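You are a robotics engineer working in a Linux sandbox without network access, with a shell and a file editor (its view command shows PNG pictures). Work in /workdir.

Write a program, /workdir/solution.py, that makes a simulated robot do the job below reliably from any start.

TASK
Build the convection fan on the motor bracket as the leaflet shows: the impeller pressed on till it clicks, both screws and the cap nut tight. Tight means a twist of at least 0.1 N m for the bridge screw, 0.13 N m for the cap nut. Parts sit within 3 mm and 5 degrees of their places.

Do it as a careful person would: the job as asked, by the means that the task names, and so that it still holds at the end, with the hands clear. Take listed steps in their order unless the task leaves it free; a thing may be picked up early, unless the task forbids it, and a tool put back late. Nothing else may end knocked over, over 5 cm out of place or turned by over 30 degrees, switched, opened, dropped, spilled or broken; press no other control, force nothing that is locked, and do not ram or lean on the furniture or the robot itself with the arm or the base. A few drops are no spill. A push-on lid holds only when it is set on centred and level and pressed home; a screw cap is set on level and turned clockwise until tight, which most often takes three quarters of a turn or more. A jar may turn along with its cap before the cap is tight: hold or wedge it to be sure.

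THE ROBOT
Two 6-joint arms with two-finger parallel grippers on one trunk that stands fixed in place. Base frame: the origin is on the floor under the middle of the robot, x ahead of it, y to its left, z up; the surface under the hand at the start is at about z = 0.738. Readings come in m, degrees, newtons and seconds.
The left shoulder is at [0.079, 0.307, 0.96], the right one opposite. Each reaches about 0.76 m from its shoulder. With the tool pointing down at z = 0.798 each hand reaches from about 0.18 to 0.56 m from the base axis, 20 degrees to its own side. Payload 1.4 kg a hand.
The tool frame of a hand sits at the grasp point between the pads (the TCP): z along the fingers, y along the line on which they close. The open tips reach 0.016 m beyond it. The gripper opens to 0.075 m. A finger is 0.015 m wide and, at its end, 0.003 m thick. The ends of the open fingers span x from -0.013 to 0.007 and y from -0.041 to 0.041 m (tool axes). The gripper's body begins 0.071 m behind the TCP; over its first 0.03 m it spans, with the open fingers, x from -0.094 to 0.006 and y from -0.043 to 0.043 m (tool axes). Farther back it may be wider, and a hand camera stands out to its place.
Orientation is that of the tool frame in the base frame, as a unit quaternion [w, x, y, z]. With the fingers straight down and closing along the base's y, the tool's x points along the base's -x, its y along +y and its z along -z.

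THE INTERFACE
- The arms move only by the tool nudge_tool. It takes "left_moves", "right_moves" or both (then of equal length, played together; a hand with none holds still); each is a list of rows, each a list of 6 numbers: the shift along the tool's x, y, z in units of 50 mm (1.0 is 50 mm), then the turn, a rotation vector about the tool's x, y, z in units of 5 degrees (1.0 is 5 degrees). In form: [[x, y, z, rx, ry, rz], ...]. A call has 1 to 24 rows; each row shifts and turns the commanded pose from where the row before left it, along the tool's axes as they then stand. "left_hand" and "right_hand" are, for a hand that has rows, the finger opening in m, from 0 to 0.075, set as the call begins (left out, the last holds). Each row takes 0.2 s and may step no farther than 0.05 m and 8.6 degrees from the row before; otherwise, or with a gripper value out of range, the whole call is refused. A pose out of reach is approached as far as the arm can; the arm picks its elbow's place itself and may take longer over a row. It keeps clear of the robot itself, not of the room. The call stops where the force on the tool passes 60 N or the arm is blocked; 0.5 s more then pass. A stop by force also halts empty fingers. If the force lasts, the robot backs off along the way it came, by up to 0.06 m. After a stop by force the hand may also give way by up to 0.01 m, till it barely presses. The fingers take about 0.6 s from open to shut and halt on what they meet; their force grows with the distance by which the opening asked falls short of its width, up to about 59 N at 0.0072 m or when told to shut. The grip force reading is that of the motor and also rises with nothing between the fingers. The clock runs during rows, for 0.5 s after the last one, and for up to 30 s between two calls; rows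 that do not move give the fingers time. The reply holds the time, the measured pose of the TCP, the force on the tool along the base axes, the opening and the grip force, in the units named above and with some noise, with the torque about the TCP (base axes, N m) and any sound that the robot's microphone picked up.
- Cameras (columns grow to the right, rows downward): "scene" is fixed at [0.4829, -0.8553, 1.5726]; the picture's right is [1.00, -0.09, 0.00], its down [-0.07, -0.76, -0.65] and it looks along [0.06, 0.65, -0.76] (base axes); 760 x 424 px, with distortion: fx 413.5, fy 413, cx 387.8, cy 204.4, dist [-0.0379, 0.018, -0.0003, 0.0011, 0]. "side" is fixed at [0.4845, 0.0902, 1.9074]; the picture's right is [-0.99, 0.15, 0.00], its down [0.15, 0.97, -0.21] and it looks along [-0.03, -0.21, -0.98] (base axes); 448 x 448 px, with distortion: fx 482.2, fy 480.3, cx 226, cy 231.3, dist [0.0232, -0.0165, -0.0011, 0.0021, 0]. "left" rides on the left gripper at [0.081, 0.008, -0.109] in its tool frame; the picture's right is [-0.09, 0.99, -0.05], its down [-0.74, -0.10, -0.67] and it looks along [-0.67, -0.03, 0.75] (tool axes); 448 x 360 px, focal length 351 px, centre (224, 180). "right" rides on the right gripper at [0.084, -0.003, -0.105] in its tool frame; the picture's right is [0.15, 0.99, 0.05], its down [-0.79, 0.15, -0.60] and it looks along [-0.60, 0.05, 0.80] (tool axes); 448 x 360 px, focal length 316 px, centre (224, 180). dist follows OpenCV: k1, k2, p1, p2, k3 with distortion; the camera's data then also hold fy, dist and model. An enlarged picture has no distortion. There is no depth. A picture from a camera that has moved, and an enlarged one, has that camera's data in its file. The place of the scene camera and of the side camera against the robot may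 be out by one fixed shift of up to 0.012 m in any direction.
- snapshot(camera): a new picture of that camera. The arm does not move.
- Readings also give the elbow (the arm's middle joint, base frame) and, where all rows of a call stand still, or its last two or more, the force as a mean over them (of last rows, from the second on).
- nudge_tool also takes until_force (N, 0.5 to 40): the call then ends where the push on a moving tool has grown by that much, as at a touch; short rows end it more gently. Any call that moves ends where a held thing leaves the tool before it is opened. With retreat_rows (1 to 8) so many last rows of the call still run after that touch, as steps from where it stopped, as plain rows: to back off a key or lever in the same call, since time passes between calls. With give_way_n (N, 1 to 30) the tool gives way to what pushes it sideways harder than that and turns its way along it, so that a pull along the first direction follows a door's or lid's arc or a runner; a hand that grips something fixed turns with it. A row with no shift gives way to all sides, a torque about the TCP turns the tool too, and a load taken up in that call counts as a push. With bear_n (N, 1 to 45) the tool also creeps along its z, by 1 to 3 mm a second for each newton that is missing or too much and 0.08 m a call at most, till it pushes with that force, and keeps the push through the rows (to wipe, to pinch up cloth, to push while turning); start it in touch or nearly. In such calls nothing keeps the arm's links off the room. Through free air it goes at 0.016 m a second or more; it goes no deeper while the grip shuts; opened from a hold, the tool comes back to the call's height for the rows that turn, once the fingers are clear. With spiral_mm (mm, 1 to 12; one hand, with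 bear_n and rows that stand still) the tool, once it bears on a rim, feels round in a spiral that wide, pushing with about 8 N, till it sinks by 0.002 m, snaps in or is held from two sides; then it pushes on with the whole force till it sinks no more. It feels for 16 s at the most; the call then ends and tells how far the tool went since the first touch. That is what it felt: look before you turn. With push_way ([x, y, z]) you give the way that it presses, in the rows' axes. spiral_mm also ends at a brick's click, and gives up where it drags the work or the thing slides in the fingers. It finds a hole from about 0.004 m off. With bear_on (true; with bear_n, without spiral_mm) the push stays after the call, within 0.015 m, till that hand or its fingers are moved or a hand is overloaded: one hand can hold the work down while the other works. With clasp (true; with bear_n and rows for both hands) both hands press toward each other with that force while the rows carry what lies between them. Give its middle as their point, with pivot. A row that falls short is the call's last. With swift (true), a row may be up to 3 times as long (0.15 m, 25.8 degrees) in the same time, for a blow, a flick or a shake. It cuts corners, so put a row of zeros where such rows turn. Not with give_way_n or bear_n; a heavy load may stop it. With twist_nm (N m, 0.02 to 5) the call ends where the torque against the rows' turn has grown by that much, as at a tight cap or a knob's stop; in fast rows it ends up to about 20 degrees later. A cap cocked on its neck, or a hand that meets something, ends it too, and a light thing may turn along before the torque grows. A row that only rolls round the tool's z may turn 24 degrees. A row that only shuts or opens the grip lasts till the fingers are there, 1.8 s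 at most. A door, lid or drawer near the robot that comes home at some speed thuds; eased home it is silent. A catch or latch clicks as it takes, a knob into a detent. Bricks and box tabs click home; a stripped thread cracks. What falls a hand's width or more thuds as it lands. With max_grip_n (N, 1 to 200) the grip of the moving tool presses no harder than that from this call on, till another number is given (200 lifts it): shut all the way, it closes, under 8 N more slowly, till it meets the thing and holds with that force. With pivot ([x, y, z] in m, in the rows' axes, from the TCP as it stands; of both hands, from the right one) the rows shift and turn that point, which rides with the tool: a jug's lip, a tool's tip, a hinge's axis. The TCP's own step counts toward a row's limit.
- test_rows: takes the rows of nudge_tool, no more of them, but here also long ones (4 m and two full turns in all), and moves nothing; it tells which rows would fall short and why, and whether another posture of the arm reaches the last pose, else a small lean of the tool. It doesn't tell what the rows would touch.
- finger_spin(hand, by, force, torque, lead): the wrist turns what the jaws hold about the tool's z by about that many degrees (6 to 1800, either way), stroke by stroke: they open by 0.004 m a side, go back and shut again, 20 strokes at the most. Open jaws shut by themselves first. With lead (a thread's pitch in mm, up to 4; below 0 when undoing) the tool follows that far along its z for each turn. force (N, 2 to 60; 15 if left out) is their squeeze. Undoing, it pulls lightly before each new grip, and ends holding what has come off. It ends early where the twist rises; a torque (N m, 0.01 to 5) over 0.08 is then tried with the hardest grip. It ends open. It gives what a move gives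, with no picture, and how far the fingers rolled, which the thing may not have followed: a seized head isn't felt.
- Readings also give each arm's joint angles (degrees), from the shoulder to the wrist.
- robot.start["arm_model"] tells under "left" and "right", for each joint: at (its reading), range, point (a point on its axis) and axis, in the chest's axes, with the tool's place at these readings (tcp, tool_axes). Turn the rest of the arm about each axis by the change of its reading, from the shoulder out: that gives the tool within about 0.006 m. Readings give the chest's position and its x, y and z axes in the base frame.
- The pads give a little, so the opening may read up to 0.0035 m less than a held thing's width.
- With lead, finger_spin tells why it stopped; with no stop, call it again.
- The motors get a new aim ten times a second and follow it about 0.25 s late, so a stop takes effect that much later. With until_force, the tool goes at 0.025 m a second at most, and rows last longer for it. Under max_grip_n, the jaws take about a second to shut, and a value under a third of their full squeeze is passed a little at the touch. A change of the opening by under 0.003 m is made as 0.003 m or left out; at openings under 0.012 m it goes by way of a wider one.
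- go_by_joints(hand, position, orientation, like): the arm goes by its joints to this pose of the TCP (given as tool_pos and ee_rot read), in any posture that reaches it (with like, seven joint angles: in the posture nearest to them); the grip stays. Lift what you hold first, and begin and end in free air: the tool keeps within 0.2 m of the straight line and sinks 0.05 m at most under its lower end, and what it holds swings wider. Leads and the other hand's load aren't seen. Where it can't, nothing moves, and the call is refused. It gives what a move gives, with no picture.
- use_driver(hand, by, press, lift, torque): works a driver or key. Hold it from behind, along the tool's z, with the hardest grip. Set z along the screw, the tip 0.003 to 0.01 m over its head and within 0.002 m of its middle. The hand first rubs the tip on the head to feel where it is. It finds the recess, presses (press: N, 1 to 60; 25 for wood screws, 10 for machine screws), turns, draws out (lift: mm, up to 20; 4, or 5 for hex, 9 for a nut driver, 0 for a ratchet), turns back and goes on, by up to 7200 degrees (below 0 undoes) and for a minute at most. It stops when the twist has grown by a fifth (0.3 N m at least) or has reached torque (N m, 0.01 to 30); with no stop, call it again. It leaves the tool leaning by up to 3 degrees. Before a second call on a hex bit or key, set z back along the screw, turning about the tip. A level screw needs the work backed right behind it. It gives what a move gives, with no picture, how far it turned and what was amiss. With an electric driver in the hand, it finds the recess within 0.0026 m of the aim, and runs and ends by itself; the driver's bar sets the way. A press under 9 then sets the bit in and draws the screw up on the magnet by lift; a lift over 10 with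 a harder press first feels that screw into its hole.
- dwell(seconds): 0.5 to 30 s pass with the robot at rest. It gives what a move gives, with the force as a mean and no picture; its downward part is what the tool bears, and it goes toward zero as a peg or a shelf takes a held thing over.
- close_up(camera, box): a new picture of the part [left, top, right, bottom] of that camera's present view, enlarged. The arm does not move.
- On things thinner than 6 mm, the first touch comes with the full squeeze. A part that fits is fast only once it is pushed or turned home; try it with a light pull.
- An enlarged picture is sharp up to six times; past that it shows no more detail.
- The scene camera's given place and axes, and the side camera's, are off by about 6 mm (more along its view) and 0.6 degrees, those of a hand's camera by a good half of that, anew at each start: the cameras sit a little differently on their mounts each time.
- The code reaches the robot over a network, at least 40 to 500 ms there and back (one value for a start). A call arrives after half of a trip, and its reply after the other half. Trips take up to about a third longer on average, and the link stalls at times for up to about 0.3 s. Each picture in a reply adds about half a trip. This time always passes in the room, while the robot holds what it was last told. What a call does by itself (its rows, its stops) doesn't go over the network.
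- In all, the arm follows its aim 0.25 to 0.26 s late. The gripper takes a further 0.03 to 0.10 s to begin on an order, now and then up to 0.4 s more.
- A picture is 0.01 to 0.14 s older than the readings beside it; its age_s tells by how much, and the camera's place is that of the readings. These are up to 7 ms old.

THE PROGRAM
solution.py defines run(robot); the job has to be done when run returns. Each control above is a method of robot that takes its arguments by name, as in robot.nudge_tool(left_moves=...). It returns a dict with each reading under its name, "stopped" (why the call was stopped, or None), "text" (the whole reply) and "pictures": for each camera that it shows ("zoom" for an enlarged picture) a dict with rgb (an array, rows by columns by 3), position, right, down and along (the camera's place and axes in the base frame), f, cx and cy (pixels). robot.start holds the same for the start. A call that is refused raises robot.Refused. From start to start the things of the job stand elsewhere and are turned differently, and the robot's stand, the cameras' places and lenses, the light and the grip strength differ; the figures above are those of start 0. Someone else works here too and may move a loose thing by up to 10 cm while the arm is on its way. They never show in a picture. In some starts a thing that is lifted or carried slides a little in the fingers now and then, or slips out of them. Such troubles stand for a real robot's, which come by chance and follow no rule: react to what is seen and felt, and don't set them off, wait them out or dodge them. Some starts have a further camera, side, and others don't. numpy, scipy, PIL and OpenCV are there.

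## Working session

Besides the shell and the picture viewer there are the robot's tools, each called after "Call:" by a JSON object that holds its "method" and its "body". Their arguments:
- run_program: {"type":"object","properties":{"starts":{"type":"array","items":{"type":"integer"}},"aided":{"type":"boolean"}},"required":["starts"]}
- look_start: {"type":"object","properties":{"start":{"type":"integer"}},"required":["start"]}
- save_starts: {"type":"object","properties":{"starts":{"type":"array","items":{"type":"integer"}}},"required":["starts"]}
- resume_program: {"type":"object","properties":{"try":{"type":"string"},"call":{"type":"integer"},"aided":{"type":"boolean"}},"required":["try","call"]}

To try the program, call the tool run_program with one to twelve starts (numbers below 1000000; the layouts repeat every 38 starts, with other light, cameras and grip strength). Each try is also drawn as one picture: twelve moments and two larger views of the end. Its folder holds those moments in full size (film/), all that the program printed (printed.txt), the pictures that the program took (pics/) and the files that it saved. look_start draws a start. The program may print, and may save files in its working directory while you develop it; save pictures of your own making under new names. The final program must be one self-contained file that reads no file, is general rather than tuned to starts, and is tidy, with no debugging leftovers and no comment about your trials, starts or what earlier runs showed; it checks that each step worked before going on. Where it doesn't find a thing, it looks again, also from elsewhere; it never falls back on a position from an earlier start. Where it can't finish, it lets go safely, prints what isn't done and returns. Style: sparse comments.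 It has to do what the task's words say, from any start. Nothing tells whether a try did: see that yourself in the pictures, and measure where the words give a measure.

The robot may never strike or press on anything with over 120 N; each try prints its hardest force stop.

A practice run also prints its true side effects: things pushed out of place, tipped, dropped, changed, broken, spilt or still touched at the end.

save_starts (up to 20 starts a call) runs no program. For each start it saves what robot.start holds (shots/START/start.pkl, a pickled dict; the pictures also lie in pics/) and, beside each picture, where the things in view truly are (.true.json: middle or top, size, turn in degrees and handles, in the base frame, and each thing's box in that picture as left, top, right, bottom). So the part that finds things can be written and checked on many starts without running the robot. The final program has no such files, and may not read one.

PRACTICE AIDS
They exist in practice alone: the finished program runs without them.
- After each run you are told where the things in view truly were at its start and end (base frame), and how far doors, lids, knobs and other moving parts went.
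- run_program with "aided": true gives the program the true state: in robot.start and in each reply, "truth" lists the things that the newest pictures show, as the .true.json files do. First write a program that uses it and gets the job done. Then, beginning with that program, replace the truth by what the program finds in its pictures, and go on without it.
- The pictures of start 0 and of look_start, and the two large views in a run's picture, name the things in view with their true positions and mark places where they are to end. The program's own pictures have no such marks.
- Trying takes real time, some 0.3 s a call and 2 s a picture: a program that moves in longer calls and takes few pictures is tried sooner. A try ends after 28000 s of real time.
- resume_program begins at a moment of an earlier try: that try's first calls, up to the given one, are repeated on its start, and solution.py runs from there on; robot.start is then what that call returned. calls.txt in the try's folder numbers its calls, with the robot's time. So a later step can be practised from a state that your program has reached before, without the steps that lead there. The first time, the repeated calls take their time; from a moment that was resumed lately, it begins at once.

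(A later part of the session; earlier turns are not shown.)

```bash
cd /workdir && cat src/f_arm.py src/g_world.py
```

```text
# ---------------------------------------------------------------- arms

STILL = [0.0] * 6
ROW = np.repeat([0.05, 5 * DEG], 3)
WOBBLE = deviations(0.7, 0.7, 0.15, 0.15)
SAG = np.array([0, 0.4, 0.1, 1.3, 1.4, 0]) * DEG
LASH = np.array([0.13, 0.06, 0.02, 0.04, 0.1, 0.06]) * DEG
RATTLE = np.array([0.08, 0.04, 0.03, 0.04, 0.06, 0.04]) * DEG
STIFFNESS = np.array([80, 80, 80, 10, 10, 10])
FRICTION = np.array([0.42, 0, 0, 0.72, 0.72, 0.72]) * DEG
LOADED_FRICTION = np.array([0, 1.1, 1.0, 1.2, 1.2, 0]) * DEG
UNEVEN = np.array([0.06, 0.13, 0.18, 0.14, 0.08, 0.08, 0.04, 0.08, 0.1, 0.1, 0.06, 0.06]) * DEG


def camera_pose(picture):
    U, _, V = np.linalg.svd(np.array([picture['right'], picture['down'], picture['along']], float).T)
    return pose(picture['position'], U @ V)


class Drag(Belief):
    """Learns how far the command has to run ahead of each joint, against friction and the weight in the hand."""

    def __init__(self):
        super().__init__()
        self.lasting, self.local, self.weight = self.add(UNEVEN + 0.03 * DEG), self.add(UNEVEN), self.add([0])

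    def lead(self, load, lever, way):
        bias, band = (self.x[self.lasting] + self.x[self.local]).reshape(2, 6)
        return bias + way * (band + FRICTION + LOADED_FRICTION * abs(load)) + self.x[self.weight] * lever / STIFFNESS

    def carry(self, weight):
        self.fade(self.weight, 0, (0.3 * weight) ** 2)
        self.x[self.weight] = weight


class Arm:
    """Moves one arm by its joints, makes up for their friction and tells where the tool truly is."""
    busy, parked, partner = False, False, None

    def __init__(self, robot, side, belief):
        self.robot, self.side, self.belief, self.drag = robot, side, belief, Drag()
        self.mirror = 1 if side == 'right' else -1
        model = robot.start['arm_model'][side]
        self.base = np.array(model['point'][0]) * [1, 1, 0] + robot.start['chest position']
        self.q, self.play, self.held, self.hold = self.angles(model['at']), np.zeros(6), None, None
        self.offset = belief.add(np.array([0.5, 0.7, 0.6, 3, 2.5, 2.5]) * DEG)
        self.sag = belief.add(np.array([0, 0.3, 0.4, 0.5, 0.8, 0.1]) * DEG)
        self.stand = belief.add(deviations(14, 12, 0.8, 0.1))
        self.wobble, self.rattle = belief.add(WOBBLE), belief.add(RATTLE)
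        trimmed = pose(self.base + [0.35, 0, -0.08], hand_axes(0))
        self.settle(inverse(trimmed, self.base))
        belief.learn(lambda: (self.pose() - trimmed)[:3, 3], self.slots(), np.eye(3) / (2.5 * MM) ** 2)
        self.read(robot.start)
        self.aim, self.heard = forward(self.q, self.base), ''
        tool = pose(robot.start[side + '_tool_pos'], (np.array(model['tool_axes']) @ robot.start['chest axes']).T)
        self.mount = twist(untwist(inv(tool) @ camera_pose(robot.start['pictures'][side])))
        self.camera = Frame(belief, self, self.mount, deviations(2.5, 3, 0.4, 0.4))
        eye = self.mount[:3, 3] / MM
        cube = apply(pose(eye, self.mount[:3, :3]), list(itertools.product((-12, 12), (-12, 12), (-24, 0))))
        boom = [(x, eye[1] + y, eye[2] + z) for x in (-20, eye[0]) for y in (-8, 8) for z in (-16, -3)]
        self.hulls = HAND_HULLS + [Hull(cube), Hull(boom)]
        self.corners = np.vstack([hull.corners for hull in self.hulls])

    def angles(self, j):
        return np.array([self.mirror * j[0], j[1], j[3] - 90, j[4], self.mirror * (j[5] - 90), self.mirror * j[6]]) * DEG

    def read(self, reply):
        self.reply = reply
        q = self.angles(reply[self.side + '_joint angles'])
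        T = forward(q, self.base)
        R = Rotation.from_quat(np.roll(reply[self.side + '_ee_rot'], -1)).as_matrix()
        miss = untwist(pose(reply[self.side + '_tool_pos'] - T[:3, 3], R @ T[:3, :3].T))
        weight = np.array([17, 17, 17, 1, 1, 1])
        J = jacobian(q, self.base) * weight[:, None]
        self.settle(q + solve(J.T @ J + np.eye(6), J.T @ (miss * weight)))
        self.width = reply[self.side + '_grip_width']

    def settle(self, q):
        step, self.q = q - self.q, q
        self.play = np.clip(self.play + np.where(abs(step) > 0.1 * DEG, step / (0.1 * DEG), 0), -1, 1)
        self.load = self.loads(q)[0]
        keep = np.exp(-abs(step).max() / (40 * DEG))
        self.belief.fade(self.wobble, keep, np.diag(WOBBLE ** 2) * (1 - keep ** 2))
        self.drag.fade(self.drag.local, keep, np.diag(UNEVEN ** 2) * (1 - keep ** 2))
        self.shake(np.exp(-abs(step).max() / (3 * DEG)))

    def shake(self, keep=0.0, size=1.0):
        self.belief.fade(self.rattle, keep, np.diag((size * RATTLE) ** 2) * (1 - keep ** 2))

    def loads(self, q):
        """How heavily gravity loads each joint, and the joints' levers to the fingertips."""
        places, axes, T = chain(q, self.base)
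        arms = apply(T, [(-0.04, 0, -0.12), (0, 0, 0.012)])[:, None] - places
        hand, tips = axes[:, 0] * arms[..., 1] - axes[:, 1] * arms[..., 0]
        return -(hand + tips * self.drag.x[self.drag.weight] / 16) / 0.3, tips

    def error(self, load):
        return self.belief.x[self.offset] + self.belief.x[self.rattle] - LASH * self.play + (self.belief.x[self.sag] + SAG) * load

    def root(self):
        x = self.belief.x[self.stand]
        return pose(self.base + x[:3], rot(x[3:]))

    def pose(self, q=None):
        q = self.q + self.error(self.load) if q is None else q + self.error(self.loads(q)[0])
        return self.root() @ forward(q, np.zeros(3)) @ twist(self.belief.x[self.wobble])

    def slots(self):
        return self.offset + self.sag + self.stand + self.wobble + self.rattle

    def joints(self, T):
        """The joint readings at which the tool is truly at T."""
        q = inverse(inv(self.root()) @ T @ twist(-self.belief.x[self.wobble]), np.zeros(3))
        return q - self.error(self.loads(q - self.belief.x[self.offset])[0])

    def command(self, q, way=0, push=0):
        """The joint command under which joints that move this way arrive at q, with that push downward."""
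        load, lever = self.loads(q)
        lead = self.drag.lead(load, lever, way) - push * lever / STIFFNESS
        return np.clip(q + lead, LOWEST - 1.5 * DEG, HIGHEST + 2 * DEG)

    def rows_to(self, q):
        start, goal = self.aim, forward(q, self.base)
        x = untwist(inv(start) @ goal)
        rows, n = [], int(max(norm(x[:3]) / 0.048, norm(x[3:]) / (8.3 * DEG))) + 1
        for k in range(n):
            row = untwist(inv(self.aim) @ between(start, goal, (k + 1) / n))
            self.aim = self.aim @ twist(row)
            rows.append((row / ROW).tolist())
        return rows

    def send(self, rows, opening=None, **options):
        """Plays rows. Tells whether they ran to their end; a stop that was not asked for is trouble."""
        if opening is not None:
            options[self.side + '_hand'] = float(np.clip(opening, 0, 0.075))
        for k in range(0, len(rows), 24):
            reply = self.robot.nudge_tool(**{self.side + '_moves': rows[k:k + 24]}, **options)
            options.pop(self.side + '_hand', None)
            self.read(reply)
            self.heard += ' '.join(line for line in reply['text'].split('\n') if line.startswith('heard'))
            if reply['stopped'] or 'out of reach' in reply['text']:
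                self.resume()
                if 'torque' in (reply['stopped'] or ''):
                    return False
                raise Trouble(f'the {self.side} arm was stopped: {reply["stopped"] or "out of reach"}')
        return True

    def follow(self, route, opening=None, rest=1, free=True, push=0, **options):
        """Goes through a list of joint readings, a row or more for each."""
        rows, last, way, run = [], self.q, np.zeros(6), np.zeros(6)
        least = (0.1 if len(route) > 1 else 0.02) * DEG
        for k, q in enumerate(route):
            ahead = route[min(k + 1, len(route) - 1)] - last
            ahead = np.where(abs(ahead) > 0.2 * DEG, ahead, route[-1] - last)
            turned = np.where(abs(ahead) > least, np.sign(ahead), way)
            run = np.where(turned == way, run, 0) + abs(q - last)
            way = turned
            if k == 0:
                rows += self.rows_to(self.command(last, 0.8 * way))
            command = self.command(q + LASH * (way - self.play) * abs(way), way, push)
            rows += self.rows_to(command)
            last = q
        ended = self.send(rows + [STILL] * rest, opening, **options)
        if ended and free and rest:
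            loads = self.loads(last)
            self.drag.learn(lambda: self.drag.lead(*loads, way) - command + self.q, list(range(len(self.drag.x))),
                            np.diag((run > (0.7 * DEG if len(route) > 1 else least)) / (0.14 * DEG) ** 2))
        return ended

    def trim(self, point, goal, tolerance, yaw=None, lower=True, tries=8):
        """Brings a point of the tool to the goal by wrist and shoulder; without `lower`, all but the shoulder's part."""
        for _ in range(tries):
            T, J, step = self.pose(), jacobian(self.q, self.base, point), np.zeros(6)
            miss = np.append(goal - apply(T, point), 0 if yaw is None else wrap(yaw - bearing(T[:3, 1])))
            step[[1, 3, 4, 5]] = solve(np.vstack([J[:3], np.eye(6)[5] if yaw is None else J[5]])[:, [1, 3, 4, 5]], miss)
            rates = J[:3] if lower else J[:2] - np.outer(J[:2, 1], J[2] / J[2, 1])
            effect = abs(step) * (norm(rates, axis=0) + (yaw is not None) * 0.026 * abs(J[5]))
            say('  trim', effect[[1, 3, 4, 5]] * np.sign(step[[1, 3, 4, 5]]) / MM)
            if effect.max() < tolerance:
                break
            self.follow([np.clip(self.q + step * (effect >= tolerance), LOWEST, HIGHEST)])

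    def downward(self, point):
        """The shoulder's turn that lowers a point of the tool by a metre, and the way that the point goes with it."""
        way = jacobian(self.q, self.base, point)[:3, 1]
        return np.eye(6)[1] / -way[2], way / -way[2]

    def rise(self, height, step):
        line = self.line(self.pose(), pose(UP * height) @ self.pose(), step)
        self.follow([np.clip(q, LOWEST, HIGHEST) for q in line])

    def line(self, start, goal, step=0.02):
        x = untwist(inv(start) @ goal)
        n = int(max(norm(x[:3]) / step, norm(x[3:]) / (6 * DEG))) + 1
        return [self.joints(between(start, goal, (k + 1) / n)) for k in range(n)]

    def go(self, goal, step=0.01, **options):
        route = self.line(self.pose(), goal, step)
        if min(map(slack, route)) < min(slack(self.q), 0) - 1.5 * DEG:
            raise Trouble(f'the {self.side} arm cannot reach that far')
        self.follow(route, **options)

    def aim_at(self, T):
        """Commands a pose outright, so that the errors of many rows do not add up."""
        turn = np.roll(Rotation.from_matrix(T[:3, :3]).as_quat(), 1)
        try:
            self.read(self.robot.go_by_joints(hand=self.side, position=T[:3, 3].tolist(), orientation=turn.tolist()))
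            self.aim = T
        except self.robot.Refused as refusal:
            say('REFUSED', refusal)
            self.read(self.robot.nudge_tool(**{self.side + '_moves': self.rows_to(inverse(T, self.base))}))

    def relax(self):
        """Takes all strain off the joints where they stand."""
        self.aim_at(forward(self.command(self.q), self.base))

    def resume(self):
        """A stop sets the commands of both arms to where they are, and so lets them sag."""
        other, wanted = self.partner, self.partner.aim
        self.aim, other.aim = forward(self.q, self.base), forward(other.q, other.base)
        self.relax()
        other.aim_at(wanted)

    def grip(self, opening, wait=2):
        self.send(self.rows_to(self.command(self.q)) + [STILL] * wait, opening)

    def holding(self):
        return self.held is not None and self.width > max(self.hold.width - 7 * MM, 2 * MM)

    def balls(self, q):
        """Centres and radii of balls round the arm's links, and then round the hand."""
        places, _, T = chain(q, self.base)
        links = [places[k] + share * (places[k + 1] - places[k]) for k in (1, 2) for share in (0.25, 0.5, 0.75, 1)]
        hand = apply(T, [(-0.045, 0, -0.1), self.mount[:3, 3], (-0.02, 0, -0.025)])
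        return np.vstack([links, places[4], hand]), np.array([55, 55, 55, 60, 60, 55, 50, 50, 50, 70, 35, 55]) * MM

    def surface(self, q):
        """Points on the links and on the shut hand."""
        centres, radii = self.balls(q)
        ways = np.array([way for way in itertools.product((-1, 0, 1), repeat=3) if any(way)])
        links = centres[:-3, None] + radii[:-3, None, None] * ways / norm(ways, axis=1)[:, None]
        hand = np.vstack([np.linspace(a, b, 7) for hull in self.hulls + FINGER_HULLS
                          for a, b in itertools.combinations(hull.corners, 2)])
        return np.vstack([*links, apply(self.pose(q), np.vstack([hand, hand * [1, -1, 1]]))])

    def distance(self, points, width):
        """How far points in the tool's frame are from the fingers, and from the rest of the hand."""
        folded = points.copy()
        folded[:, 1] = abs(points[:, 1]) - width / 2
        return (np.min([hull.distance(folded) for hull in FINGER_HULLS], 0),
                np.min([hull.distance(points) for hull in self.hulls], 0))

    def hides(self, eye, points, own):
        hidden = np.zeros(len(points), bool)
        if not own:
            rays = points - eye
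            for centre, radius in list(zip(*self.balls(self.q)))[:-3]:
                share = (rays @ (centre - eye) / (rays ** 2).sum(1)).clip(0, 1)
                hidden |= norm(eye + share[:, None] * rays - centre, axis=1) < radius
        T = inv(self.pose())
        eye, points = apply(T, eye), apply(T, points)
        hidden |= covered(HAND_HULLS if own else self.hulls, eye, points, 3 * MM)
        shift = np.array([0, self.width / 2, 0])
        for flip in ([1, 1, 1], [1, -1, 1]):
            hidden |= covered(FINGER_HULLS, eye * flip - shift, points * flip - shift, (0.2 if own else 1.5) * MM)
        return hidden


# ---------------------------------------------------------------- the bench

CELL, CORNER = 4 * MM, np.array([0.16, -0.8])


def cells(points):
    return ((points[..., :2] - CORNER) / CELL).round().clip(0, [199, 399]).astype(np.int32)


class Bench:
    """The cameras, the arms and the things, and the ways to measure where they are."""

    def __init__(self, robot):
        self.robot, self.belief, self.things = robot, Belief(), []
        self.top = Frame(self.belief, None, pose(UP * 0.738), deviations(0, 8, 0.05, 0))
        self.arms = [Arm(robot, side, self.belief) for side in ('left', 'right')]
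        self.arms[1].partner, self.arms[0].partner = self.arms
        self.lenses = robot.start['pictures']
        self.cameras = {arm.side: arm.camera for arm in self.arms}
        self.clutter = np.array(list(itertools.product(np.arange(0.5, 0.8, 0.01), np.arange(-0.7, 0.7, 0.01), [0.98])))
        self.shore, self.failed = None, []
        self.fixed = [name for name in self.lenses if name not in self.cameras]
        for name in self.fixed:
            self.cameras[name] = Frame(self.belief, None, camera_pose(self.lenses[name]), deviations(8, 11, 0.6, 0.6))

    def level(self):
        return self.top.place()[2]

    def inland(self, points):
        """How far points are from the edge of the bench."""
        x, y = np.moveaxis(cells(points), -1, 0)
        return self.shore[y, x]

    def add(self, kind, T, errors):
        thing = Thing(kind, self.belief, self.top, inv(self.top.pose()) @ T, np.zeros(6))
        thing.loosen(thing.doubt(errors, pivot=thing.middle * [1, 1, thing.kind == 'screw']))
        self.things.append(thing)
        return thing

    def forget(self, thing):
        self.things.remove(thing)
        if thing.own[-1] == len(self.belief.x) - 1:
            self.belief.x, self.belief.P = self.belief.x[:-6], self.belief.P[:-6, :-6]

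    def shoot(self, camera, box=None):
        if box is None:
            picture = self.robot.snapshot(camera=camera)['pictures'][camera]
        else:
            picture = self.robot.close_up(camera=camera, box=[int(round(b)) for b in box])['pictures']['zoom']
        for arm in self.arms:
            if arm.side == camera:
                axes = (camera_pose(picture) @ inv(arm.mount))[:3, :3]
                arm.q = inverse(pose(picture['position'] - axes @ arm.mount[:3, 3], axes), arm.base)
        return View(picture, self.cameras[camera])

    def zoom(self, camera, point, radius):
        """An enlarged picture of a ball round the point, or None if that is out of sight."""
        lens = self.lenses[camera]
        size, p = np.array(np.shape(lens['rgb'])[1::-1]), apply(inv(self.cameras[camera].pose()), point)
        u = p[:2] / max(p[2], 1e-3)
        u = u * (1 + lens.get('dist', [0])[0] * min(u @ u, 1)) * lens['f'] + [lens['cx'], lens['cy']]
        if (u < 0).any() or (u > size).any():
            return None
        half = size / 2 * np.clip(2 * radius / p[2] * lens['f'] / size.min(), 1 / 6, 1)
        if half[0] > 0.45 * size[0]:
            return self.shoot(camera)
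        u = np.clip(u, half, size - half)
        return self.shoot(camera, np.concatenate([u - half, u + half]))

    def hider(self, view, *ignored):
        """A test for whether points in the camera's frame are hidden by the hands or by other things."""
        C = view.frame.pose()
        others = [(thing, inv(thing.pose()) @ C) for thing in self.things if thing not in ignored]

        def hidden(points):
            out = np.zeros(len(points), bool)
            rays = points / norm(points, axis=1)[:, None]
            for thing, T in others:
                middle = apply(inv(T), thing.middle)
                if (middle @ middle - (rays @ middle) ** 2).min() < (thing.size + 2 * MM) ** 2:
                    out |= covered(thing.shapes, T[:3, 3], apply(T, points - rays * 0.8 * MM), 0.3 * MM)
            for arm in self.arms:
                out |= arm.hides(C[:3, 3], apply(C, points), arm.camera is view.frame)
            return out
        return hidden

    def take(self, view, frame, fit):
        slots = sorted(set(view.frame.slots()) ^ set(frame.slots()))
        self.belief.learn(lambda: untwist(inv(view.frame.pose() @ fit.T) @ frame.pose()), slots, fit.info, fit.pull)

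    def compare(self, view, thing, doubt=0, turn=0):
        T, spread_ = self.belief.relation(view.frame, thing)
        if T[2, 3] < 0.03:
            return None
        guesses = []
        for M in thing.turns(turn):
            R = np.kron(np.eye(2), M[:3, :3])
            guesses.append((T @ M, R.T @ spread_ @ R + doubt))
        return match(view, thing.shapes, guesses, self.hider(view, thing))

    def measure(self, view, thing, doubt=None, least=0.45, turn=0):
        """Looks for a thing at its expected place, or shifted and turned, and learns from it. Tells if it is there."""
        if view is None:
            return False
        fit = self.compare(view, thing)
        if doubt is not None and (fit is None or fit.score < 0.8 or fit.strain > 20):
            shifted = self.compare(view, thing, doubt, turn)
            if shifted and shifted.good(least) and not (fit and fit.good(shifted.score - 0.07) and fit.strain < 25):
                thing.loosen(doubt)
                thing.T, fit = inv(thing.parent.pose()) @ view.frame.pose() @ shifted.expected, shifted
        if fit and fit.good(least):
            self.take(view, thing, fit)
            return True
        return False

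    def measure_fingers(self, arm, view):
        guess = self.belief.relation(view.frame, arm)
        fit = match(view, finger_lines(arm.width), [guess], lambda points: np.zeros(len(points), bool))
        if fit and fit.score > 0.5:
            self.take(view, arm, fit)
```

```bash
cd /workdir && cat src/h_space.py src/i_plan.py
```

```text
# ---------------------------------------------------------------- free space

FAR = 0.025


def body_distance(points, base):
    shelf = np.maximum(points[:, 0] - 0.18, points[:, 2] - 0.86)
    return np.minimum(shelf, norm(points[:, :2] - base[:2], axis=1) - 0.09)


def awkwardness(q, leeway=0.0):
    room = slack(q) / DEG + leeway
    return np.inf if room < 3 else 0.15 * max(0, 9 - room) + 0.15 * q[5] ** 2 + 0.8 * q[4] ** 2


def tightness(room, wanted=6 * MM):
    return np.inf if room < 1.2 * MM else 6 * max(0, 1 - room / wanted) ** 2


class Space:
    """What an arm has to keep clear of."""

    def __init__(self, bench, arm, without=(), extra=()):
        self.arm, self.level = arm, bench.level()
        things = [thing for thing in bench.things if thing not in without and thing is not arm.held]
        arms = [arm.partner.surface(arm.partner.q)] if arm.partner.busy else []
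        self.points = np.vstack([bench.clutter, *extra, *arms] + [thing.points() for thing in things])
        self.tree = cKDTree(self.points)

    def near(self, T, floor=-np.inf):
        """The points near the hand and above a floor, in the tool's frame."""
        p = apply(inv(T), self.points)
        return p[(abs(p - (0, 0, -0.09)) < (0.145, 0.09, 0.135)).all(1) & (self.points[:, 2] > floor)]

    def hand_room(self, T, width, floor=-np.inf):
        corners = apply(T, self.arm.corners)
        return np.concatenate([*self.arm.distance(self.near(T, floor), width), corners[:, 2] - self.level - 3 * MM,
                               body_distance(corners, self.arm.base), [FAR]]).min()

    def link_room(self, q):
        centres, radii = self.arm.balls(q)
        return (np.minimum(self.tree.query(centres, distance_upper_bound=0.1)[0], centres[:, 2] - self.level) - radii)[:-3].min()

    def room(self, q, width):
        T = self.arm.pose(q)
        tips = apply(T, [(0, width / 2, 0.016), (0, -width / 2, 0.016)])
        room = min(self.hand_room(T, width), self.link_room(q), tips[:, 2].min() - self.level)
        if self.arm.held:
            load = apply(T @ self.arm.held.local(), self.arm.held.skin[::1 + len(self.arm.held.skin) // 250])
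            room = min(room, self.tree.query(load, distance_upper_bound=FAR)[0].min(),
                       load[:, 2].min() - self.level, body_distance(load, self.arm.base).min())
        return room

    def raised(self, q, height):
        T = forward(q, self.arm.base)
        if height <= T[2, 3]:
            return q
        T[2, 3] = height
        return np.clip(inverse(T, self.arm.base), LOWEST + 3 * DEG, HIGHEST - 3 * DEG)

    def detours(self, start, goal):
        yield []
        low = min(forward(q, self.arm.base)[2, 3] for q in (start, goal))
        for rise in (0.03, 0.06, 0.09, 0.12, 0.15, 0.19, 0.24):
            yield [self.raised(start, low + rise), self.raised(goal, low + rise)]
        for height, rise in itertools.product((0.2, 0.28), (0.05, 0.12, 0.2)):
            hub = inverse(pose([0.3, 0, self.level + height], hand_axes(0, 15 * DEG)), self.arm.base * UP)
            hubs = [np.concatenate([q[:1], hub[1:5], q[5:] / 2]) for q in (start, goal)]
            yield [self.raised(start, low + rise), *hubs, self.raised(goal, low + rise)]

    def steps(self, stops):
        route = []
        for a, b in zip(stops, stops[1:]):
            x = untwist(inv(forward(a, self.arm.base)) @ forward(b, self.arm.base))
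            n = int(np.ceil(max(norm(x[:3]) / 0.028, norm(x[3:]) / (7 * DEG), abs(b - a).max() / (8 * DEG)) - 1e-6))
            route += [a + (b - a) * (k + 1) / n for k in range(n)]
        before = ([stops[0]] * 2 + route)[-2]
        return route[:-1] + [before + (stops[-1] - before) * share for share in (0.6, 0.9, 1)]

    def route(self, goal, width):
        """Joint readings that lead to the goal by the lowest way that has room."""
        ends = [(self.arm.pose(q)[:3, 3], self.room(q, width)) for q in (self.arm.q, goal)]
        least = min(4 * MM, min(room for _, room in ends) - 2 * MM)
        best, best_lack = None, np.inf
        for detour in self.detours(self.arm.q, goal):
            route, lack = self.steps([self.arm.q, *detour, goal]), 0
            for q in route:
                place, room = self.arm.pose(q)[:3, 3], self.room(q, width)
                wanted = min(0.02, *(end_room - 2 * MM + 0.2 * norm(place - end) for end, end_room in ends))
                lack = max(lack, wanted - room) if room > least else np.inf
                if lack >= best_lack - MM:
                    break
            else:
                best, best_lack = route, lack
            if best_lack < MM:
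                break
        if best is None:
            raise Trouble(f'the {self.arm.side} arm finds no free way')
        return best



# ---------------------------------------------------------------- planning

PAD, TIP = UP * 10.5 * MM, UP * 16.3 * MM
TILTS = np.array([-32, -25, -18, -9, 0, 8, 16, 24, 32, 39, 45, 50, 56]) * DEG
TURNS = np.arange(24) * 15 * DEG
RELEASE = 7 * MM
HOPELESS = 14.0


def upright(T):
    return T[2, 2] > 0.9


def tips(T, width):
    """The height of the lowest corner of the fingertips."""
    return apply(T, [(x, side * (width / 2 + 2.7 * MM), TIP[2]) for x in (-5.1 * MM, 6 * MM) for side in (1, -1)])[:, 2].min()


def closing_ways(kind, T):
    """The styles of grip for a part at T, each with a bearing along which the jaws close."""
    if kind in ('stator', 'bridge'):
        return list(itertools.product(GRIPS[kind], bearing(T[:3, 1]) + TURNS[::12])) if abs(T[2, 1]) < 0.3 else []
    if abs(T[2, 2]) > 0.9:
        return list(itertools.product(GRIPS[kind], yaw_of(T) + (TURNS[::4] if kind == 'disc' else TURNS)))
    length = SKINS[kind][:, 2].max() / MM
    if kind == 'rotor':
        more = [style._replace(lean=lean * DEG, cost=style.cost + 0.5) for style in GRIPS[kind][:2] for lean in (-28, 28)]
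    else:
        more = [Style(0, length / 2, length, 0, 1.5, axis=2)]
    return [(style, bearing(T[:3, 2]) + turn) for style in GRIPS[kind] + more for turn in TURNS[6 * (style.axis != 2)::12]]


class Hold:
    """One way for an arm to take a thing that stands at T."""
    blind, tries = False, 0

    def __init__(self, space, thing, T, style, way, tilt):
        self.space, self.arm, self.thing, self.style, self.tilt = space, space.arm, thing, style, tilt
        self.spot, self.width = np.array([style.x, 0, style.z]) * MM, style.width * MM
        pad = apply(T, self.spot)
        bottom = T[2, 3] + (style.floor * MM if upright(T) else (thing.skin @ T[2, :3]).min() - 1.3 * MM)
        self.tool = pose(pad, rot(T[:3, 2] * style.lean) @ hand_axes(way - np.pi / 2, tilt)) @ pose(-PAD)
        self.tool[2, 3] += max(0, bottom + 2.5 * MM - tips(self.tool, self.width))
        self.floor, self.grip = tips(self.tool, self.width) - 0.8 * MM, inv(T) @ self.tool
        self.key = (self.arm.side, style, tilt, np.sign(self.grip[1, 1]) * (SYMMETRY.get(thing.kind, 0) > 3),
                    *self.grip[2, :3].round(1), round(wrap(way - yaw_of(T)), 2) * (thing.kind == 'bracket'))
        self.cost = style.cost + 0.5 * (tilt / (45 * DEG)) ** 2
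        self.checked, self.room, self.opening, self.back = False, 0, None, None

    def check(self):
        """Adds what reach and room cost, and settles the opening and the way in."""
        if not self.checked:
            self.checked = True
            q = self.arm.joints(self.tool)
            self.cost += awkwardness(q)
            if self.cost < np.inf:
                self.room = min(self.clearance(), self.space.link_room(q))
                self.cost += tightness(self.room)
        return self.cost

    def clearance(self):
        own = apply(inv(self.grip), self.thing.skin)
        wide = own[(abs(own[:, 1]) > self.width / 2 + 1.5 * MM) & (apply(self.tool, own)[:, 2] > self.floor)]
        room = min(self.space.hand_room(self.tool, self.width, self.floor), self.arm.distance(own, 0)[1].min() + 2 * MM)
        if room < MM:
            return room
        points = np.vstack([wide, self.space.near(self.tool, self.floor)])
        gaps = np.array([2.5, 4, 6, 9]) * MM
        rooms = np.minimum.accumulate([self.arm.distance(points, self.width + 2 * gap)[0].min(initial=FAR) for gap in gaps])
        best = np.minimum(rooms, gaps).argmax()
        self.opening = self.width + 2 * gaps[best]
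        ways = []
        for back in (-self.tool[:3, 2], (UP - self.tool[:3, 2]) / 2, UP):
            if slack(self.arm.joints(pose(back * 0.045) @ self.tool)) > DEG:
                ways.append((min(self.space.hand_room(pose(back * d) @ self.tool, self.opening, self.floor)
                                 for d in (0.008, 0.018, 0.03, 0.045)), back))
                if ways[-1][0] > min(rooms[best], 6 * MM):
                    break
        way_room, self.back = max(ways, key=lambda way: way[0], default=(0, None))
        return min(room, rooms[best], gaps[best] + MM, way_room)


class Target:
    """Poses at any of which a thing is to end, coming down from `rise` above; it may be let go `short` of them."""

    def __init__(self, poses, rise=0.03, easy_tilt=np.pi, short=0.0):
        self.poses, self.rise, self.easy_tilt, self.short, self.costs = poses, rise, easy_tilt, short, {}

    def best(self, space, grip, width, leeway=0.0):
        """The cost, the pose and the height of release that suit a thing held in this way."""
        tilt = (angle_between((self.poses[0] @ grip)[:3, 2], -UP) / self.easy_tilt) ** 2
        best, options = (np.inf, None, 0), []
        for T in self.poses if tilt < HOPELESS and abs((self.poses[0] @ grip)[2, 1]) < 0.6 else []:
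            cost = awkwardness(space.arm.joints(pose(UP * self.rise) @ T @ grip), leeway)
            if cost < np.inf:
                options.append(((cost + awkwardness(space.arm.joints(T @ grip), leeway)) / 2 + tilt, T))
        for cost, T in sorted(options, key=lambda option: option[0]):
            room = space.link_room(space.arm.joints(T @ grip))
            heights = [*np.arange(self.rise, self.short, -0.015), *np.linspace(self.short, 0, int(self.short / 0.003) + 1)]
            for height in heights:
                tool = pose(UP * height) @ T @ grip
                if cost + tightness(room + leeway * MM, 4 * MM) >= best[0]:
                    break
                floor = tips(tool, width) + MM
                room = min(room, space.hand_room(tool, width, floor), space.hand_room(tool, width + RELEASE, floor))
                total = cost + tightness(room + leeway * MM, 4 * MM) + 100 * height
                if height <= self.short and total < best[0]:
                    best = total, T, height
        return best

    def cost(self, hold):
        if hold.key not in self.costs:
            self.costs[hold.key] = self.best(hold.space, hold.grip, hold.width)[0]
        return self.costs[hold.key]


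class Plan:
    """Works out how to take one thing to a target."""

    def __init__(self, bench, thing, target, without=(), extra=()):
        self.bench, self.thing, self.target = bench, thing, target
        self.spaces = {arm: Space(bench, arm, (thing, *without), extra) for arm in bench.arms}

    def holds(self, T):
        holds = []
        for arm, space in self.spaces.items():
            reach = norm((apply(T, self.thing.middle) - arm.base)[:2])
            for (style, way), tilt in itertools.product(closing_ways(self.thing.kind, T), TILTS):
                roll = wrap(way - np.pi / 2 - bearing(T[:3, 3] - arm.base))
                if abs(roll) < 125 * DEG and reach < 0.57 + (0.3 * np.sin(tilt) - 0.04) * np.cos(roll) + 0.2 * abs(style.lean):
                    hold = Hold(space, self.thing, T, style, way, tilt)
                    hold.cost += 0.1 * roll ** 2 + 2 * sum(
                        norm(untwist(inv(tool) @ hold.tool) / deviations(20, 20, 25, 25)) < 1 for tool in self.bench.failed)
                    holds.append(hold)
        return holds

    def direct(self, T, limit=np.inf):
        """The cheapest hold that takes the thing from T to the target, with its cost."""
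        best = None
        onward = [(hold, self.target.cost(hold)) for hold in self.holds(T) if hold.cost < limit]
        for hold, cost in sorted(onward, key=lambda pair: pair[0].cost + pair[1]):
            if hold.cost + cost + 0.15 >= limit:
                break
            if hold.check() + cost < limit:
                best, limit = hold, hold.cost + cost
        return (limit, best) if best else (np.inf, None)

    def some_holds(self):
        """A few good and unlike holds for the thing as it stands."""
        chosen = []
        for hold in sorted(self.holds(self.thing.pose()), key=Hold.check):
            like = [other for other in chosen if other.arm is hold.arm]
            if hold.cost < np.inf and len(like) < 6 and all(
                    norm(untwist(inv(other.tool) @ hold.tool)[3:]) > (22 if upright(self.thing.pose()) else 12) * DEG
                    for other in like):
                chosen.append(hold)
        return chosen

    def resting(self):
        """The attitudes in which the thing may be laid down."""
        T, kind = self.thing.pose(), self.thing.kind
        if kind in LYING and (kind == 'screw' or abs(T[2, 2]) < 0.7):
            return [np.eye(4)] * (kind in RINGS) + [LYING[kind]]
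        return [np.eye(4)]

    def spots(self, later, builder):
        """Free places on the bench, the handiest first, each with a cost."""
        grid = np.array(list(itertools.product(np.arange(0.24, 0.68, 0.01), np.arange(-0.6, 0.6, 0.01))))
        radius = norm((self.thing.skin - self.thing.middle) @ self.resting()[-1][:2, :3].T, axis=1).max()
        room = cKDTree(np.vstack([plan.spaces[builder].points[:, :2] for plan in (self, later)])).query(grid)[0] - radius
        edge = self.bench.inland(grid) - radius
        cost = (15 * np.maximum(abs(norm(grid - builder.base[:2], axis=1) - 0.37) - 0.06, 0)
                + 50 * np.maximum(0.04 - room, 0) + 30 * np.maximum(0.04 - edge, 0)
                + norm(grid - self.thing.place()[:2], axis=1))
        cost[(room < 0.008) | (edge < 0.003)] = np.inf
        while cost.min() < np.inf:
            k = cost.argmin()
            yield cost[k], np.append(grid[k], self.bench.level())
            cost[norm(grid - grid[k], axis=1) < 0.035] = np.inf

    def halfway(self, holds, later, builder, limit=np.inf):
        """The cheapest hold and resting pose from which a later plan gets the thing on, with the whole cost."""
        best, tried = (limit, None, None), 0
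        for spot_cost, spot in itertools.islice(self.spots(later, builder), 200 if holds else 0):
            if tried >= (8 if best[0] < HOPELESS else 25) or spot_cost + holds[0].cost > best[0]:
                break
            reached = False
            for attitude in self.resting():
                centred = pose(-apply(attitude, self.thing.middle) * [1, 1, 0]) @ attitude
                poses = [yawed(turn, spot) @ centred for turn in TURNS]
                alike = SYMMETRY.get(self.thing.kind, 0) < 3 and upright(attitude)
                for group in [poses] if alike else [[T] for T in poses[::2]]:
                    down = Target(group)
                    cost, hold = min(((hold.cost + down.cost(hold) + spot_cost, hold) for hold in holds),
                                     key=lambda pair: pair[0])
                    reached |= cost < np.inf
                    T = down.best(hold.space, hold.grip, hold.width)[1] if cost < best[0] else None
                    if T is not None:
                        cost += min(later.direct(T, best[0] - cost)[0], HOPELESS + 3 * spot_cost)
                        if cost < best[0]:
                            best = cost, hold, T
            tried += reached
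        return best
```

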